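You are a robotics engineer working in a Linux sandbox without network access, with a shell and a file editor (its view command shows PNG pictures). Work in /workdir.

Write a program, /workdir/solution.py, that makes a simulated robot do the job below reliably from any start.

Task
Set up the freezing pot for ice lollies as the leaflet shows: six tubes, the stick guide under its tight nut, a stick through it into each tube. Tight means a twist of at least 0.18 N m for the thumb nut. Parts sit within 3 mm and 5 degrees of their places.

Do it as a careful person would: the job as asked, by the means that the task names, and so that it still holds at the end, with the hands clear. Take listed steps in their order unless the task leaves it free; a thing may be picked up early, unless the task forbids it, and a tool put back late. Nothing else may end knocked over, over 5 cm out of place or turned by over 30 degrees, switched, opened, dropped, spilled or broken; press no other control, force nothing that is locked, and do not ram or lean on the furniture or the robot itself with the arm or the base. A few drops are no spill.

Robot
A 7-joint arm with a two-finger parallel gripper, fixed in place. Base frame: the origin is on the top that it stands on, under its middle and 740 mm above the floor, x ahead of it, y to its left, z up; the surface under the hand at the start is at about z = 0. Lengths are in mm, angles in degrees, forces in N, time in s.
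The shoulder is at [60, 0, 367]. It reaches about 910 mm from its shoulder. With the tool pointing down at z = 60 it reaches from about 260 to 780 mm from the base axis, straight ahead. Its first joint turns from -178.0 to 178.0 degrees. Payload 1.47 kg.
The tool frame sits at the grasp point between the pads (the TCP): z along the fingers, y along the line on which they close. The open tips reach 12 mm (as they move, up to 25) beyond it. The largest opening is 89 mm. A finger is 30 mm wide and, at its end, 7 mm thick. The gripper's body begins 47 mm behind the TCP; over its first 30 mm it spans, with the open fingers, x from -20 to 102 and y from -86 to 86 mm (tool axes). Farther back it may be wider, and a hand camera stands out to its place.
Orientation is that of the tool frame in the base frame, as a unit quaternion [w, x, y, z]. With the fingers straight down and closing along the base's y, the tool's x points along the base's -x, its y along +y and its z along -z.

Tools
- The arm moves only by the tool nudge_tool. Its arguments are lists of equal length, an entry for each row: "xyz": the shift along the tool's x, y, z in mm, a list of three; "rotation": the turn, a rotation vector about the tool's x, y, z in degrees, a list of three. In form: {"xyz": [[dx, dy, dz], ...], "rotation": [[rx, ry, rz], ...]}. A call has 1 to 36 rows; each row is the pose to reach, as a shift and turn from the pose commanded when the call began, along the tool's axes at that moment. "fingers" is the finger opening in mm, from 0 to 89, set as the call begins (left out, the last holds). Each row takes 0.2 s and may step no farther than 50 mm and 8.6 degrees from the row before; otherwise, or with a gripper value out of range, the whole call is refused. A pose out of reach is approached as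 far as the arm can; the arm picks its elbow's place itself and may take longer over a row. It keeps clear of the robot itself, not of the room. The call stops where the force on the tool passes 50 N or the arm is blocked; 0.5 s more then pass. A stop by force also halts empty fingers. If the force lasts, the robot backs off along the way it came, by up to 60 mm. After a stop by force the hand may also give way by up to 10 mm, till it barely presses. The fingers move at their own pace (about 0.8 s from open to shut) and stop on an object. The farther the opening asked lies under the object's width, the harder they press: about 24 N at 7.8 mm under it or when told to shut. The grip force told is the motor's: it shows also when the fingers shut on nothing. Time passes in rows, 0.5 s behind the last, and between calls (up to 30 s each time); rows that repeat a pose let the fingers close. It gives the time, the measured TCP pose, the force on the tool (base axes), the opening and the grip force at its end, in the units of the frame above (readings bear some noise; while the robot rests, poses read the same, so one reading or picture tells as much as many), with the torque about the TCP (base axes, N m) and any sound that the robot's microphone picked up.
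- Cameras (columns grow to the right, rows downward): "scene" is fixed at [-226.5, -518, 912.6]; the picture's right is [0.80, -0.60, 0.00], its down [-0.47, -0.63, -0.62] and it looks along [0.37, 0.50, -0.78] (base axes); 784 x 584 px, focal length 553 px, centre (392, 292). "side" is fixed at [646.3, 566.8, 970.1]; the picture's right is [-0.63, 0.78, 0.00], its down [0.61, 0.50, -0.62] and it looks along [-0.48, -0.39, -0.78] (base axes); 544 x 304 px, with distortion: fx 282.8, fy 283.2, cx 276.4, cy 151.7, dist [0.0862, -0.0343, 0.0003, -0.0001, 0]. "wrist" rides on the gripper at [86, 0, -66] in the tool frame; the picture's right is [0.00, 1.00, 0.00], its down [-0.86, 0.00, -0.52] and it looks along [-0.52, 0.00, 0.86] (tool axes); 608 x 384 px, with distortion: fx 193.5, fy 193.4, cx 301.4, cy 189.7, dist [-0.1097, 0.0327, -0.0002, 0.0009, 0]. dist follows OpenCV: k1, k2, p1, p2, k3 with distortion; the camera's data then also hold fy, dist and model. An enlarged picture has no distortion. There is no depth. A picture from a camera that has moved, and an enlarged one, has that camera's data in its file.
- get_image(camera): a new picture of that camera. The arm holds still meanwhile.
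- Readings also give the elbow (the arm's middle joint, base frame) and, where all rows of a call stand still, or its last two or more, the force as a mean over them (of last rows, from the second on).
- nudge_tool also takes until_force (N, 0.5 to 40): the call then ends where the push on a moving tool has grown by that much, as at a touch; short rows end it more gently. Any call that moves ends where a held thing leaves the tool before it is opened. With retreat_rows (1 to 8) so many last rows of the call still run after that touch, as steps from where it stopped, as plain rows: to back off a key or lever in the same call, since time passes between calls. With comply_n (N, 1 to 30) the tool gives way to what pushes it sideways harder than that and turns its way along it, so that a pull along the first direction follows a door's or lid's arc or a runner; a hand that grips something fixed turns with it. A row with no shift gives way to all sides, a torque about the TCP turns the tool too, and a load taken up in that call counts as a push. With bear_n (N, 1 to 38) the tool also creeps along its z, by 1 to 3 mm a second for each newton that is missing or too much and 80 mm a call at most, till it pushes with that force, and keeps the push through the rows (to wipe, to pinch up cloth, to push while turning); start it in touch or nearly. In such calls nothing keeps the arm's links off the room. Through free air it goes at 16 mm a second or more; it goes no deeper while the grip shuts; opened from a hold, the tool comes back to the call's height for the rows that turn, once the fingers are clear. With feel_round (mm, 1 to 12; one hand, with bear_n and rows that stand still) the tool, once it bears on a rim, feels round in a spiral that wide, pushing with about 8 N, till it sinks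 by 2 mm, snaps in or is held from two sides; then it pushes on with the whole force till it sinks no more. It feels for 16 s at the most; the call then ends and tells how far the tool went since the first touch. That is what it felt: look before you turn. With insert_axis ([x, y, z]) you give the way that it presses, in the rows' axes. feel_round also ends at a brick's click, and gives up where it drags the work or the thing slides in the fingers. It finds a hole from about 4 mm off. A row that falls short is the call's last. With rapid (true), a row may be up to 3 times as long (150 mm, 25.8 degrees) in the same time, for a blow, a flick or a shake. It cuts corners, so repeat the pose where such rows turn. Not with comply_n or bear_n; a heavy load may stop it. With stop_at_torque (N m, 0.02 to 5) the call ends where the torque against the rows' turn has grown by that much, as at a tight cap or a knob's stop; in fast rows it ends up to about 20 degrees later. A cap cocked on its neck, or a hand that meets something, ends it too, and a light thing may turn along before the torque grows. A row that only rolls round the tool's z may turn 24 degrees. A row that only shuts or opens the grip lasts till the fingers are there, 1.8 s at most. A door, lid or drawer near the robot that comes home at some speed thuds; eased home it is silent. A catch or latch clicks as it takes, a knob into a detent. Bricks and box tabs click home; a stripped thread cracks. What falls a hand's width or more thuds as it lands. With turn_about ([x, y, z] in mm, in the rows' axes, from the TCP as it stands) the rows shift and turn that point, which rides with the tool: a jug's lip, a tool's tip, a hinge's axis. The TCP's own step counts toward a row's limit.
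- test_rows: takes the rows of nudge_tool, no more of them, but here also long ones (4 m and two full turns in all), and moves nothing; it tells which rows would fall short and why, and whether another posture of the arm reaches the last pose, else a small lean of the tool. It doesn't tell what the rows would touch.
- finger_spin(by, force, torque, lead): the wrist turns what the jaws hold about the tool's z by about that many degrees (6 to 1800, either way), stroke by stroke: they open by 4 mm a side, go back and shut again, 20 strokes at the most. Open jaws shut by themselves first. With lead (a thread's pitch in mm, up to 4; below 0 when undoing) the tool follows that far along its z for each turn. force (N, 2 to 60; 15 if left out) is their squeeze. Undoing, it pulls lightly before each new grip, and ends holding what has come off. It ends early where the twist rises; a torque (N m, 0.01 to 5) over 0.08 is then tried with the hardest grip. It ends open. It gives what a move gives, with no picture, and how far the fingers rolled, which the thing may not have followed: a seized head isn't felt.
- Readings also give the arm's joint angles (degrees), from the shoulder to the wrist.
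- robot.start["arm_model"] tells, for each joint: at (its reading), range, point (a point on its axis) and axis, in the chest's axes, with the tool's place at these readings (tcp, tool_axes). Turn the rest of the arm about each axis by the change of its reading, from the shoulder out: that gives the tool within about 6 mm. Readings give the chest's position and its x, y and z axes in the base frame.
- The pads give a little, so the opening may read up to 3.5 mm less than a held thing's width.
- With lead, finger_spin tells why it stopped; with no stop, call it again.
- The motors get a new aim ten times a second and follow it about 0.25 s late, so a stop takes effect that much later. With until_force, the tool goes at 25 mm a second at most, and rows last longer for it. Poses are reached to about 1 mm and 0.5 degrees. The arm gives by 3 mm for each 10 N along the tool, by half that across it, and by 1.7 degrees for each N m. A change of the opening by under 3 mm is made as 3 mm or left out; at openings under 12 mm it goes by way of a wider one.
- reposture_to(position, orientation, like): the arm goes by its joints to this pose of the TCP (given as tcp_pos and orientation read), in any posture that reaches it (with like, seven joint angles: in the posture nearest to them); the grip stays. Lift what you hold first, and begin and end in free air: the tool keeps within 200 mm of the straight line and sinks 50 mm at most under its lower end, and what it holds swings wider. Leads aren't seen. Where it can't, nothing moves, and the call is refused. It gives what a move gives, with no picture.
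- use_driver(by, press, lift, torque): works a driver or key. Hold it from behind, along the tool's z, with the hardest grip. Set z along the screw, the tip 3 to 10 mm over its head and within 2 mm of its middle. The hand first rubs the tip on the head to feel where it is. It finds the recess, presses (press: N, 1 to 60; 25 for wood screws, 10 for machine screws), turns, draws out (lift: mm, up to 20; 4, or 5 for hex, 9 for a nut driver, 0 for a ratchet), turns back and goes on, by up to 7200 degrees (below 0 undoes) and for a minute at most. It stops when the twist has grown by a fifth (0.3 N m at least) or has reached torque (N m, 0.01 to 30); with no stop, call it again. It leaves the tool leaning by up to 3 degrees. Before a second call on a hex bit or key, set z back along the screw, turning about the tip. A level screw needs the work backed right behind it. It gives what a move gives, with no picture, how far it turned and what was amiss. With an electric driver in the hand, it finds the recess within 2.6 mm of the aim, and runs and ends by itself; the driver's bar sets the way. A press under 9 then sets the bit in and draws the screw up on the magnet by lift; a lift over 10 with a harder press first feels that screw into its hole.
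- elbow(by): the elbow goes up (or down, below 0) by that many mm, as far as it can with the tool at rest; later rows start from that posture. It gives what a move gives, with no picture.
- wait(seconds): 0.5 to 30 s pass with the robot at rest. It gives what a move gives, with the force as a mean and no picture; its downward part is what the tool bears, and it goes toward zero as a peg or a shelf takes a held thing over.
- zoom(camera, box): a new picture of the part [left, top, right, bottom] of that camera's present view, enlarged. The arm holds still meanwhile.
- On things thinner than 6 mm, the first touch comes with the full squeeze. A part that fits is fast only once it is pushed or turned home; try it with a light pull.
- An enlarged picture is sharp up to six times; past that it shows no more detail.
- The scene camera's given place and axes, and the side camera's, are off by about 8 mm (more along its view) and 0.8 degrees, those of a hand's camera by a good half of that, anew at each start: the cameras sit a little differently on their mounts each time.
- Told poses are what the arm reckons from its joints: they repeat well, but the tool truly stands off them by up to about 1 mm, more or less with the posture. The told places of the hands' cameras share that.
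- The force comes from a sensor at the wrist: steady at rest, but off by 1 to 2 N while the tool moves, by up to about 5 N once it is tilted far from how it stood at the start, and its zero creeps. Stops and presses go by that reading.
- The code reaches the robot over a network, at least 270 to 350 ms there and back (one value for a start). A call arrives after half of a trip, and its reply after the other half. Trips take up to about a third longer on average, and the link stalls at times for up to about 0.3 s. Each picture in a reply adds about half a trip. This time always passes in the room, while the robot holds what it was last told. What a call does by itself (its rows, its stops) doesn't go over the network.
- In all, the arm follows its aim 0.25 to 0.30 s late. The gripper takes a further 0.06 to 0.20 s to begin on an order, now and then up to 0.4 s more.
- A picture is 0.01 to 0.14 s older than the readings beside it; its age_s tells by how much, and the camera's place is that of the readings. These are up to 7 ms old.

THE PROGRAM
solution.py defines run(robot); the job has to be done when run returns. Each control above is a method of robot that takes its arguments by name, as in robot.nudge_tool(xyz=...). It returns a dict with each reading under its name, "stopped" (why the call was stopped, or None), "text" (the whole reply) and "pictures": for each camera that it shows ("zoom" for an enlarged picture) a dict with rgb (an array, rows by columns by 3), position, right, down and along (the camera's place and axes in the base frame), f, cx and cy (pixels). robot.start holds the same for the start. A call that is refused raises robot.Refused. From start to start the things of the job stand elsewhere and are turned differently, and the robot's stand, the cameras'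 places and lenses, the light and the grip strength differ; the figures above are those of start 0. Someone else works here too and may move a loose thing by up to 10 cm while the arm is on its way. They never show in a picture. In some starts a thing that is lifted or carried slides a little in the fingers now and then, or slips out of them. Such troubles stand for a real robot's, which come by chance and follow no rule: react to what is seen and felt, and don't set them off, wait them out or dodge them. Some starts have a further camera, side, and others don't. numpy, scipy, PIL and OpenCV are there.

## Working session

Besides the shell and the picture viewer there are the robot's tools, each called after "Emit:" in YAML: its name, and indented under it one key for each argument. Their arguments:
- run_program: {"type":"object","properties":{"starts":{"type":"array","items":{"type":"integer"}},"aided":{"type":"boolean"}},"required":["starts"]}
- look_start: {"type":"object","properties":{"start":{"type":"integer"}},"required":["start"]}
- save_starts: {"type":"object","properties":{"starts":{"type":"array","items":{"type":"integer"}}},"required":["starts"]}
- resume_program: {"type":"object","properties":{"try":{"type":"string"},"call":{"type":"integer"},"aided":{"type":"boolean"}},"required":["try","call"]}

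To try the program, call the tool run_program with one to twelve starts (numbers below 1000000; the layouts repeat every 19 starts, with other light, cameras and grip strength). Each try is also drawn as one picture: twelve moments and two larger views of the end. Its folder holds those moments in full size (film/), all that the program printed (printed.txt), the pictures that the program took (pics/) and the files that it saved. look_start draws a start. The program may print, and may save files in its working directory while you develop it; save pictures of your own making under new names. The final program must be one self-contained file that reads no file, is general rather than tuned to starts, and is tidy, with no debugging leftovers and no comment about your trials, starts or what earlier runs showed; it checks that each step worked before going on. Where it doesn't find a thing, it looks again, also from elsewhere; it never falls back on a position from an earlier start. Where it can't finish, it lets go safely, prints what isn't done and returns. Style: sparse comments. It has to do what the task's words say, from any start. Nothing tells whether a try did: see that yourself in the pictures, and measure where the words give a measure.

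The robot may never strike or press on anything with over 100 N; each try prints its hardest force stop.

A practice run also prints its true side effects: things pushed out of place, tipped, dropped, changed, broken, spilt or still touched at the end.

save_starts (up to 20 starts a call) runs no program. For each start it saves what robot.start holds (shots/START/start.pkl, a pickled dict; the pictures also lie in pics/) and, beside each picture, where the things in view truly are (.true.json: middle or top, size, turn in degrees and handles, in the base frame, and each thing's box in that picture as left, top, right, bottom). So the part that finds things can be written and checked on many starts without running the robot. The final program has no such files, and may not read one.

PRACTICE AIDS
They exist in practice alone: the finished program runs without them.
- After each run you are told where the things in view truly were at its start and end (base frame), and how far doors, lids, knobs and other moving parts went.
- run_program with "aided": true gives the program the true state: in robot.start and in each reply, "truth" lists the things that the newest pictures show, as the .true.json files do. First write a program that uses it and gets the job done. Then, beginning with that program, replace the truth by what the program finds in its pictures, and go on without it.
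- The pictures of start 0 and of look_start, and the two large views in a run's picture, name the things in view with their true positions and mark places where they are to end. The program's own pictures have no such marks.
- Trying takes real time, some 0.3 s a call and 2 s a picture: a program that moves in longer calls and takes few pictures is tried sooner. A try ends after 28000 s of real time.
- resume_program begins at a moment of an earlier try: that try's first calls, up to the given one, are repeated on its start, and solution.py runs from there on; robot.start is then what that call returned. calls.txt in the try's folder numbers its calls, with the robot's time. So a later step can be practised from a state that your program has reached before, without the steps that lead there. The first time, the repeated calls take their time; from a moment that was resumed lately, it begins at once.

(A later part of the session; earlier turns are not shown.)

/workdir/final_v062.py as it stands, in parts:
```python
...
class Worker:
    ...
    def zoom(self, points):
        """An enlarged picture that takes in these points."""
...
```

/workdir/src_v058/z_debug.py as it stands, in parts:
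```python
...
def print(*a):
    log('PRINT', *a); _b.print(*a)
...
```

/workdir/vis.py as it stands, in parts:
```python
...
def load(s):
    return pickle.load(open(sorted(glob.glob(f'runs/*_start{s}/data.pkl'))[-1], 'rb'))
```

View /workdir/m221.png

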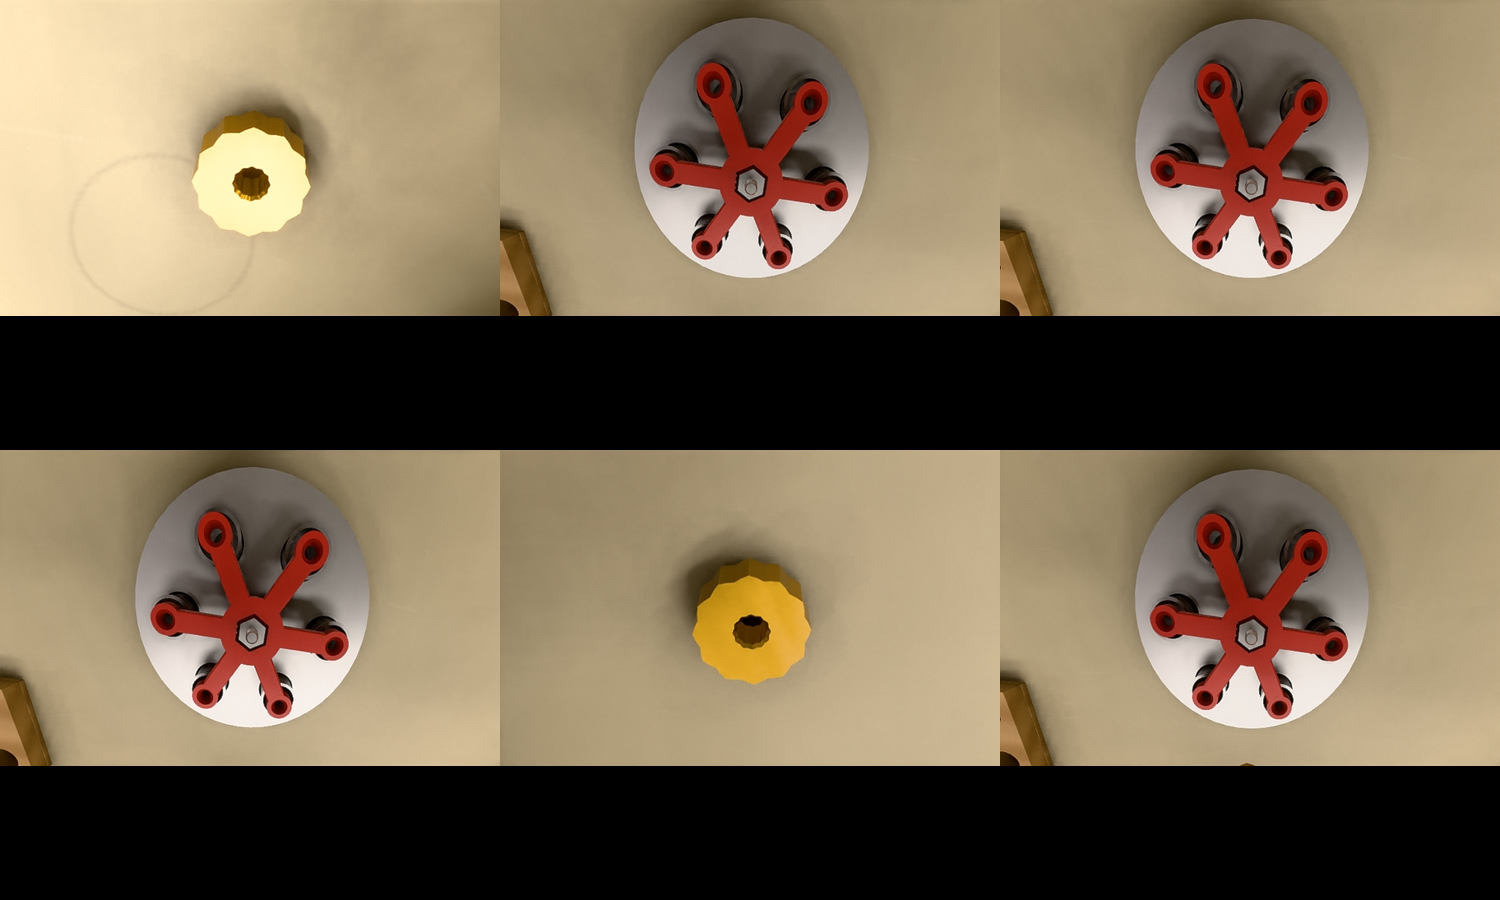

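```bash
cd /workdir && cmp solution.py final_v062.py && cat > solution.py <<'E'
from PIL import Image
def run(robot):
    s=robot.start
    print({k:s.get(k) for k in ('tcp_pos','opening','contact_force','stopped')})
    r=robot.wait(seconds=.5); print(r['tcp_pos'], r['opening'], r['contact_force'])
    Image.fromarray(robot.zoom(camera='wrist', box=[220,190,384,294])['pictures']['zoom']['rgb']).save('held.png')
E
for s in 220 225 229; do echo == $s; awk '{d=$2-p; p=$2; if (d>12) print "long", $0}' runs/062_start$s/calls.txt; grep -n get_image runs/062_start$s/calls.txt | cut -d: -f1 | tr '\n' ' '; echo; ls runs/062_start$s/pics | grep png | sed 's/.png//' | tr '\n' ' '; echo; done
```

```text
== 220
long 220 458.0 s nudge_tool
6 9 11 13 15 18 21 23 182 185 188 190 193 196 198 200 
000_scene 000_side 000_wrist 007_wrist 010_wrist 013_wrist 015_wrist 018_wrist 021_wrist 025_wrist 028_wrist 033_zoom 036_zoom 038_zoom 041_zoom 043_zoom 046_zoom 050_zoom 060_zoom 069_zoom 074_zoom 084_zoom 092_zoom 096_zoom 107_zoom 115_zoom 118_zoom 127_zoom 136_zoom 139_zoom 150_zoom 158_zoom 161_zoom 172_zoom 180_zoom 184_zoom 194_zoom 202_zoom 206_zoom 218_wrist 222_wrist 225_wrist 227_wrist 230_wrist 233_wrist 235_wrist 238_wrist 241_zoom 246_zoom 255_zoom 264_zoom 350_zoom 353_zoom 364_zoom 371_zoom 374_zoom 384_zoom 391_zoom 395_zoom 404_zoom 411_zoom 416_zoom 426_zoom 433_zoom 437_zoom 446_zoom 453_zoom 456_zoom 466_zoom 473_zoom 
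== 225
5 8 10 12 14 17 20 22 306 309 311 313 315 318 321 323 329 331 333 335 337 340 343 345 366 369 371 373 375 378 381 383 390 393 395 397 399 402 405 407 
000_scene 000_side 000_wrist 006_wrist 009_wrist 012_wrist 014_wrist 016_wrist 020_wrist 024_wrist 026_wrist 030_zoom 033_zoom 035_zoom 038_zoom 040_zoom 043_zoom 047_zoom 056_zoom 065_zoom 068_zoom 078_zoom 087_zoom 090_zoom 100_zoom 108_zoom 112_zoom 123_zoom 131_zoom 135_zoom 145_zoom 153_zoom 157_zoom 167_zoom 175_zoom 178_zoom 187_zoom 195_zoom 199_zoom 209_zoom 217_zoom 303_zoom 307_zoom 318_zoom 325_zoom 329_zoom 338_zoom 346_zoom 352_wrist 355_wrist 357_wrist 359_wrist 361_wrist 364_wrist 368_wrist 370_wrist 372_zoom 376_wrist 378_wrist 380_wrist 382_wrist 384_wrist 388_wrist 391_wrist 393_wrist 397_zoom 401_zoom 415_wrist 418_wrist 420_wrist 422_wrist 424_wrist 427_wrist 430_wrist 432_wrist 436_zoom 440_wrist 443_wrist 445_wrist 447_wrist 449_wrist 452_wrist 455_wrist 457_wrist 461_zoom 465_zoom 467_zoom 477_zoom 485_zoom 489_zoom 499_zoom 507_zoom 511_zoom 520_zoom 527_zoom 532_zoom 541_zoom 548_zoom 
== 229
long 175 369.3 s nudge_tool
long 182 397.6 s nudge_tool
long 189 425.9 s nudge_tool
6 9 12 14 17 20 22 24 202 205 208 210 213 216 218 220 
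000_scene 000_side 000_wrist 007_wrist 010_wrist 014_wrist 016_wrist 020_wrist 024_wrist 026_wrist 029_wrist 033_zoom 035_zoom 038_zoom 040_zoom 043_zoom 046_zoom 050_zoom 060_zoom 069_zoom 072_zoom 082_zoom 090_zoom 093_zoom 102_zoom 111_zoom 114_zoom 123_zoom 132_zoom 134_zoom 143_zoom 151_zoom 155_zoom 165_zoom 173_zoom 176_zoom 183_zoom 191_zoom 195_zoom 206_zoom 214_zoom 222_zoom 241_wrist 244_wrist 247_wrist 249_wrist 252_wrist 255_wrist 257_wrist 260_wrist 264_zoom 268_zoom 277_zoom 284_zoom 372_zoom 374_zoom 383_zoom 391_zoom 394_zoom 404_zoom 412_zoom 415_zoom 424_zoom 432_zoom 435_zoom 445_zoom 453_zoom 456_zoom 465_zoom 472_zoom 476_zoom 485_zoom 492_zoom 
```

Emit:
resume_program:
  try: "062_start221"
  call: 181
  aided: true

```text
start 221: the program ran to its end; ended at 355 s after 2 calls; force stops 0; side effects: lolly nut is still touched; picture: runs/063_start221/film.png
truly, at the start (base frame, mm): freezing pot middle [422.0, 37.0, 56.0], turned -92.0 degrees; lolly tube middle [401.0, 398.0, 38.0], turned -168.0 degrees; lolly tube middle [394.0, 171.0, 38.0], turned 142.0 degrees; lolly tube middle [461.0, 219.0, 38.0], turned -145.0 degrees; lolly tube middle [228.0, 43.0, 38.0], turned -28.0 degrees; lolly tube middle [208.0, 194.0, 38.0], turned -27.0 degrees; lolly tube middle [136.0, 438.0, 38.0], turned -29.0 degrees; stick guide middle [337.0, -191.0, 6.0], turned 135.0 degrees; bamboo stick middle [204.0, -320.0, 68.0], turned -113.0 degrees; bamboo stick middle [187.0, -361.0, 68.0], turned -113.0 degrees; bamboo stick middle [246.0, -338.0, 68.0], turned -113.0 degrees; bamboo stick middle [229.0, -378.0, 68.0], turned -113.0 degrees; bamboo stick middle [287.0, -355.0, 68.0], turned -113.0 degrees; bamboo stick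 middle [270.0, -396.0, 68.0], turned -113.0 degrees; thumb nut middle [13.0, 290.0, 7.0], turned 162.0 degrees; tube block middle [280.0, 360.0, 16.0], turned -90.0 degrees
truly, at the end (base frame, mm): freezing pot middle [422.0, 37.0, 56.0], turned -92.0 degrees; lolly tube middle [470.0, 7.0, 46.0], turned 147.0 degrees; lolly tube middle [373.0, 11.0, 46.0], turned 128.0 degrees; lolly tube middle [375.0, 67.0, 46.0], turned -169.0 degrees; lolly tube middle [420.0, -19.0, 46.0], turned -73.0 degrees; lolly tube middle [424.0, 93.0, 46.0], turned -31.0 degrees; lolly tube middle [472.0, 63.0, 46.0], turned -103.0 degrees; stick guide middle [422.0, 37.0, 92.0], turned 148.0 degrees; bamboo stick middle [204.0, -320.0, 68.0], turned -113.0 degrees; bamboo stick middle [187.0, -361.0, 68.0], turned -113.0 degrees; bamboo stick middle [246.0, -338.0, 68.0], turned -113.0 degrees; bamboo stick middle [229.0, -378.0, 68.0], turned -113.0 degrees; bamboo stick middle [287.0, -355.0, 68.0], turned -113.0 degrees; bamboo stick middle [270.0, -396.0, 68.0], turned -113.0 degrees; thumb nut middle [413.0, 36.0, 118.0], turned 117.0 degrees; leaflet middle [666.0, 85.0, 133.0], turned -89.0 degrees
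{'tcp_pos': [422.6, 37.2, 138.8], 'opening': 32.5, 'contact_force': [0.1, 0.1, 0.0], 'stopped': "stopped in row 16: the force on the tool changed by as much as was asked; the commanded pose now lies on the row's line, as far along as the tool got"}
[422.5, 37.2, 138.8] 32.5 [0.3, 0.2, 0.1]
```

Emit:
resume_program:
  try: "062_start229"
  call: 174
  aided: true

```text
start 229: the program ran to its end; ended at 354 s after 2 calls; force stops 0; side effects: lolly nut is still touched; picture: runs/064_start229/film.png
truly, at the start (base frame, mm): freezing pot middle [569.0, -61.0, 56.0], turned 34.0 degrees; lolly tube middle [462.0, -281.0, 38.0], turned -55.0 degrees; lolly tube middle [588.0, -251.0, 38.0], turned 42.0 degrees; lolly tube middle [670.0, -355.0, 38.0], turned 167.0 degrees; lolly tube middle [777.0, -46.0, 38.0], turned 4.0 degrees; lolly tube middle [527.0, -228.0, 38.0], turned 85.0 degrees; lolly tube middle [681.0, -162.0, 38.0], turned 156.0 degrees; stick guide middle [388.0, 27.0, 6.0], turned 130.0 degrees; bamboo stick middle [345.0, 321.0, 68.0], turned 166.0 degrees; bamboo stick middle [303.0, 332.0, 68.0], turned 166.0 degrees; bamboo stick middle [335.0, 277.0, 68.0], turned 166.0 degrees; bamboo stick middle [292.0, 288.0, 68.0], turned 166.0 degrees; bamboo stick middle [324.0, 234.0, 68.0], turned 166.0 degrees; bamboo stick middle [281.0, 244.0, 68.0], turned 166.0 degrees; thumb nut middle [451.0, -156.0, 7.0], turned -172.0 degrees; leaflet middle [245.0, -328.0, 133.0], turned 141.0 degrees
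truly, at the end (base frame, mm): freezing pot middle [569.0, -61.0, 56.0], turned 34.0 degrees; lolly tube middle [616.0, -30.0, 46.0], turned -33.0 degrees; lolly tube middle [565.0, -5.0, 46.0], turned 15.0 degrees; lolly tube middle [620.0, -86.0, 46.0], turned -170.0 degrees; lolly tube middle [573.0, -117.0, 46.0], turned 47.0 degrees; lolly tube middle [524.0, -92.0, 46.0], turned 98.0 degrees; lolly tube middle [520.0, -36.0, 46.0], turned 159.0 degrees; stick guide middle [570.0, -61.0, 92.0], turned 94.0 degrees; bamboo stick middle [345.0, 321.0, 68.0], turned 166.0 degrees; bamboo stick middle [303.0, 332.0, 68.0], turned 166.0 degrees; bamboo stick middle [335.0, 277.0, 68.0], turned 166.0 degrees; bamboo stick middle [292.0, 288.0, 68.0], turned 166.0 degrees; bamboo stick middle [324.0, 234.0, 68.0], turned 166.0 degrees; bamboo stick middle [281.0, 244.0, 68.0], turned 166.0 degrees; thumb nut middle [563.0, -60.0, 119.0], turned -80.0 degrees; tube block middle [764.0, -311.0, 16.0], turned 135.0 degrees
{'tcp_pos': [569.5, -61.4, 139.2], 'opening': 32.0, 'contact_force': [0.6, 0.1, 0.5], 'stopped': "stopped in row 17: the force on the tool changed by as much as was asked; the commanded pose now lies on the row's line, as far along as the tool got"}
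[569.4, -61.4, 139.2] 32.0 [0.6, 0.0, 0.4]
```

```bash
cd /workdir && sed -n 168,183p runs/062_start220/calls.txt | tr '\n' ';'; echo; sed -n 296,420p runs/062_start225/calls.txt | tr '\n' ';'; python - <<'E'
from PIL import Image
import json
L=[('220',206),('220',246),('225',401),('225',465),('225',467),('225',346)]
W=Image.new('RGB',(1500,640))
for k,(s,n) in enumerate(L):
    i=Image.open(f'runs/062_start{s}/pics/{n}_zoom.png'); i.thumbnail((500,450)); W.paste(i,(k%3*500,k//3*320))
    j=json.load(open(f'runs/062_start{s}/pics/{n}_zoom.json')); print(s,n,j.get('position'),j.get('along'))
W.save('m220.png')
E
```

```text
168 347.7 s nudge_tool;169 350.5 s reposture_to;170 352.6 s reposture_to;171 353.0 s zoom;172 354.4 s nudge_tool;173 356.8 s nudge_tool;174 359.1 s nudge_tool;175 360.9 s nudge_tool;176 362.6 s nudge_tool;177 364.1 s nudge_tool;178 366.3 s nudge_tool;179 367.9 s nudge_tool;180 369.7 s reposture_to;181 371.1 s reposture_to;182 371.6 s get_image;183 374.2 s reposture_to;
296 624.1 s nudge_tool;297 625.4 s nudge_tool;298 627.4 s nudge_tool;299 628.6 s reposture_to;300 628.9 s zoom;301 633.0 s nudge_tool;302 634.5 s nudge_tool;303 636.1 s nudge_tool;304 637.5 s reposture_to;305 638.9 s reposture_to;306 639.2 s get_image;307 641.0 s reposture_to;308 642.6 s reposture_to;309 642.9 s get_image;310 644.3 s reposture_to;311 644.7 s get_image;312 646.9 s reposture_to;313 647.2 s get_image;314 648.7 s reposture_to;315 649.0 s get_image;316 650.9 s reposture_to;317 653.2 s reposture_to;318 653.6 s get_image;319 655.4 s reposture_to;320 657.7 s reposture_to;321 658.0 s get_image;322 660.4 s reposture_to;323 660.8 s get_image;324 669.9 s reposture_to;325 670.3 s zoom;326 673.3 s nudge_tool;327 674.8 s reposture_to;328 677.3 s reposture_to;329 677.6 s get_image;330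 679.6 s reposture_to;331 680.0 s get_image;332 682.9 s reposture_to;333 683.2 s get_image;334 686.2 s reposture_to;335 686.5 s get_image;336 689.3 s reposture_to;337 689.7 s get_image;338 691.4 s reposture_to;339 693.1 s reposture_to;340 693.4 s get_image;341 695.9 s reposture_to;342 697.5 s reposture_to;343 697.8 s get_image;344 700.9 s reposture_to;345 701.2 s get_image;346 709.1 s reposture_to;347 710.8 s reposture_to;348 712.6 s reposture_to;349 712.9 s zoom;350 717.5 s nudge_tool;351 719.5 s reposture_to;352 721.3 s reposture_to;353 721.7 s zoom;354 723.8 s nudge_tool;355 725.8 s nudge_tool;356 728.7 s nudge_tool;357 730.2 s nudge_tool;358 731.6 s nudge_tool;359 733.1 s nudge_tool;360 735.4 s nudge_tool;361 737.6 s nudge_tool;362 739.3 s nudge_tool;363 740.7 s reposture_to;364 742.4 s reposture_to;365 744.2 s reposture_to;366 744.5 s get_image;367 746.2 s reposture_to;368 747.8 s reposture_to;369 748.1 s get_image;370 749.9 s reposture_to;371 750.3 s get_image;372 752.6 s reposture_to;373 752.9 s get_image;374 754.6 s reposture_to;375 754.9 s get_image;376 756.8 s reposture_to;377 759.1 s reposture_to;378 759.5 s get_image;379 761.4 s reposture_to;380 762.9 s reposture_to;381 763.2 s get_image;382 766.2 s reposture_to;383 766.6 s get_image;384 774.6 s reposture_to;385 776.1 s reposture_to;386 776.4 s zoom;387 780.3 s nudge_tool;388 781.8 s reposture_to;389 783.6 s reposture_to;390 783.9 s get_image;391 785.6 s reposture_to;392 787.3 s reposture_to;393 787.6 s get_image;394 789.6 s reposture_to;395 790.0 s get_image;396 792.2 s reposture_to;397 792.5 s get_image;398 795.2 s reposture_to;399 795.5 s get_image;400 797.3 s reposture_to;401 798.9 s reposture_to;402 799.3 s get_image;403 801.8 s reposture_to;404 803.5 s reposture_to;405 803.8 s get_image;406 806.9 s reposture_to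;407 807.2 s get_image;408 815.6 s reposture_to;409 817.5 s reposture_to;410 817.8 s zoom;411 822.5 s nudge_tool;412 824.6 s reposture_to;413 826.4 s reposture_to;414 826.7 s zoom;415 829.1 s reposture_to;416 829.4 s zoom;417 831.3 s nudge_tool;418 833.4 s nudge_tool;419 836.2 s nudge_tool;420 837.7 s nudge_tool;220 206 [424.4, 268.1, 194.6] [-0.4475, -0.2563, -0.8567]
220 246 [479.8, 316.6, 194.0] [-0.3969, -0.333, -0.8553]
225 401 [115.0, -301.7, 280.2] [-0.1163, 0.6517, -0.7494]
225 465 [145.7, -334.5, 294.4] [-0.1793, 0.4834, -0.8568]
225 467 [61.0, -314.2, 294.0] [-0.0038, 0.5175, -0.8557]
225 346 [511.9, -77.8, 287.0] [-0.5123, 0.0879, -0.8543]
```

View /workdir/m220.png

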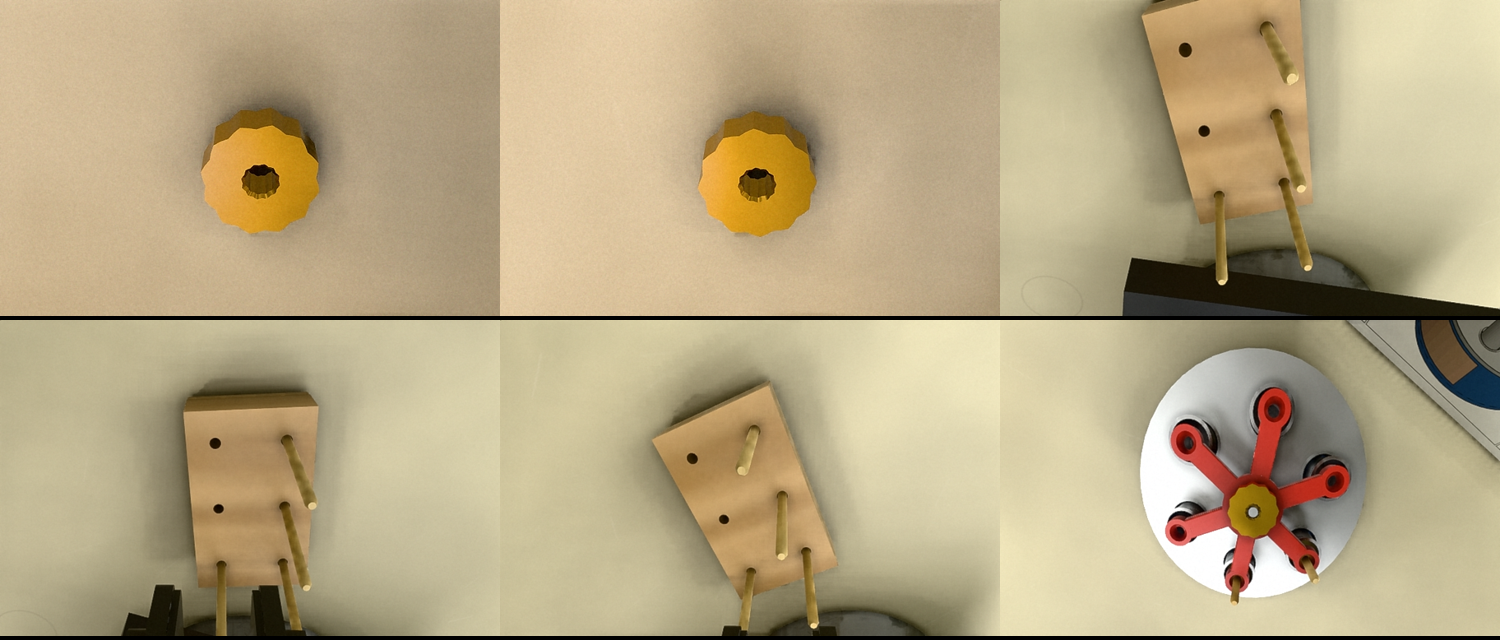

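```bash
cd /workdir && cat > solution.py <<'E'
from PIL import Image
def run(robot):
    s=robot.start
    print({k:s.get(k) for k in ('tcp_pos','orientation','opening','contact_force','stopped','joint angles')})
    r=robot.get_image(camera='wrist'); Image.fromarray(r['pictures']['wrist']['rgb']).save('held.png')
    print([(t['centre'],t['tilt']) for t in r['truth'] if 'bamboo' in t['name']])
    for i in range(2):
        r=robot.nudge_tool(xyz=[[0,0,0]],rotation=[[0,0,0]],fingers=0); print(r['tcp_pos'], r['opening'], r['contact_force'], r['stopped'])
E
```

```text
(no output)
```

Emit:
resume_program:
  try: "062_start225"
  call: 356
  aided: true

```text
start 225: the program ran to its end; ended at 732 s after 3 calls; force stops 0; side effects: none; picture: runs/065_start225/film.png
truly, at the start (base frame, mm): freezing pot middle [482.0, -74.0, 56.0], turned -142.0 degrees; lolly tube middle [578.0, 417.0, 38.0], turned -49.0 degrees; lolly tube middle [414.0, 159.0, 38.0], turned -171.0 degrees; lolly tube middle [762.0, 73.0, 38.0], turned -51.0 degrees; lolly tube middle [353.0, 8.0, 38.0], turned -21.0 degrees; lolly tube middle [758.0, 202.0, 38.0], turned -15.0 degrees; lolly tube middle [577.0, 164.0, 38.0], turned -61.0 degrees; stick guide middle [309.0, -219.0, 6.0], turned -125.0 degrees; bamboo stick middle [86.0, -170.0, 68.0], turned -157.0 degrees; bamboo stick middle [45.0, -187.0, 68.0], turned -157.0 degrees; bamboo stick middle [103.0, -211.0, 68.0], turned -157.0 degrees; bamboo stick middle [62.0, -228.0, 68.0], turned -157.0 degrees; bamboo stick middle [120.0, -253.0, 68.0], turned -157.0 degrees; bamboo stick middle [80.0, -270.0, 68.0], turned -157.0 degrees; thumb nut middle [302.0, 166.0, 7.0], turned 24.0 degrees; leaflet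 middle [587.0, -310.0, 133.0], turned -130.0 degrees
truly, at the end (base frame, mm): freezing pot middle [482.0, -73.0, 56.0], turned -142.0 degrees; lolly tube middle [533.0, -94.0, 46.0], turned -101.0 degrees; lolly tube middle [438.0, -107.0, 46.0], turned 176.0 degrees; lolly tube middle [489.0, -129.0, 46.0], turned -99.0 degrees; lolly tube middle [430.0, -52.0, 46.0], turned -27.0 degrees; lolly tube middle [527.0, -40.0, 46.0], turned 6.0 degrees; lolly tube middle [475.0, -19.0, 46.0], turned -123.0 degrees; stick guide middle [482.0, -73.0, 91.0], turned -143.0 degrees; bamboo stick middle [85.0, -170.0, 68.0], turned -157.0 degrees; bamboo stick middle [44.0, -187.0, 68.0], turned -157.0 degrees; bamboo stick middle [429.0, -51.0, 72.0], turned -87.0 degrees; bamboo stick middle [62.0, -228.0, 68.0], turned -157.0 degrees; bamboo stick middle [436.0, -107.0, 72.0], turned -97.0 degrees; bamboo stick middle [79.0, -270.0, 68.0], turned -157.0 degrees; thumb nut middle [482.0, -73.0, 104.0], turned -23.0 degrees; stick block middle [82.0, -220.0, 19.0], turned -157.0 degrees
{'tcp_pos': [105.0, -218.6, 127.3], 'orientation': [0.0, 0.766, -0.643, -0.002], 'opening': 20.0, 'contact_force': [0.0, 0.3, 0.2], 'stopped': None, 'joint angles': [-88.0, -21.7, 14.6, 178.0, 13.2, 23.8, -6.5]}
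[([85.0, -170.0, 68.0], 0), ([44.0, -187.0, 68.0], 0), ([429.0, -51.0, 72.0], 1), ([62.0, -228.0, 68.0], 0), ([436.0, -107.0, 72.0], 1), ([79.0, -270.0, 68.0], 0)]
[104.9, -218.9, 127.5] 0.0 [0.1, 0.4, 0.2] None
[105.0, -218.9, 127.5] 0.0 [-0.1, 0.4, 0.1] None
```

```bash
cd /workdir && cp final_v062.py solution.py && cmp solution.py runs/062_start229/solution.py && echo same-as-tested && python -m py_compile solution.py && python -m pyflakes solution.py; grep -n "open(\|pickle\|truth\|imwrite\|\.save(" solution.py; grep -n "^import\|^from\|print(" solution.py; grep -n "#" solution.py | cut -c1-160; grep -c "left the tool" runs/062_start*/printed.txt
```

```text
same-as-tested
6:from collections import Counter
7:from contextlib import suppress
8:from dataclasses import dataclass
9:from functools import cached_property
10:from itertools import cycle, product
12:import cv2
13:import numpy as np
14:from scipy import ndimage
15:from scipy.optimize import least_squares
16:from scipy.spatial.transform import Rotation
1687:                print('Trouble:', trouble)
1695:                print('Trouble:', trouble)
1706:    print('Not done: ' + ', '.join(f'{words} ({count}x)' for words, count in undone.items()) if undone else 'Done.')
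20:FOLD, TIGHT_FOLD = 180.3, 186  # past the first, the arm makes up by swinging its elbow aside
21:MAST, MAST_ROOM = np.array([-122., 170.]), 103  # how near the elbow may come to the robot's mast
29:TIGHT, TIGHT_ENOUGH = .27, .22  # N m
32:# Radius, tilt and azimuth of the wide views; the first two show how far the table reaches.
248:# For each kind: its radius, the turn after which it looks the same, the search step, the least score, and
249:# the regions that mark it as (feature, height, shape). A leading minus asks for the feature's absence.
317:# An outline is a list of (points, normals, channel): the channel rises along the normals.
380:# For each kind: its outline, radius and height.
584:    z: float = 0.  # of a propped part: the height of its middle and how steeply it rises
606:# Solids are upright rounded boxes: x, y, half length, half width, corner radius, top.
844:# For each grip: the opening to come with, the width held, how deep the pads reach below the point taken.
849:# The hand's turn and tilt on a lying part, and its tilt when that part is upright.
1238:            if not (self.hold and self.hold.tilt):  # seen aslant, what is held may cover an eye
1356:        if grasp.grip in ('fallen stick', 'cramped stick'):  # so thin that the fingertips have to be on what it lies on
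1362:        arm.grip(width - 6 if width > 50 else 0)  # shut from wide open, the fingertips would swing down onto the table
1640:            # A weak grip may slide round before the full twist is reached.
runs/062_start220/printed.txt:0
runs/062_start221/printed.txt:0
runs/062_start222/printed.txt:4
runs/062_start223/printed.txt:0
runs/062_start224/printed.txt:0
runs/062_start225/printed.txt:0
runs/062_start226/printed.txt:0
runs/062_start227/printed.txt:0
runs/062_start228/printed.txt:2
runs/062_start229/printed.txt:0
python3.13: No module named pyflakes
```

View /workdir/runs/062_start228/film.png

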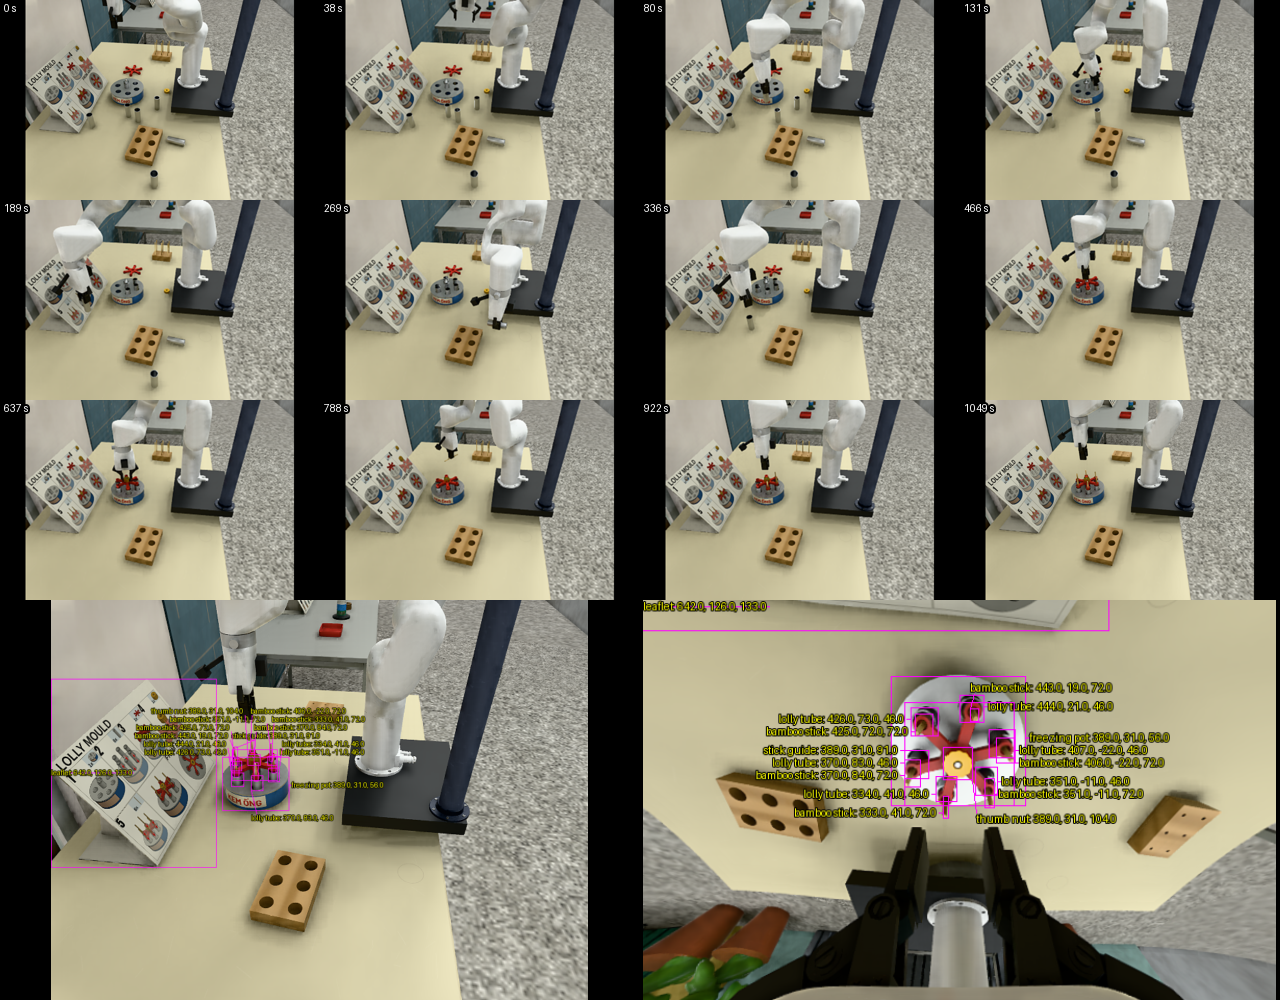

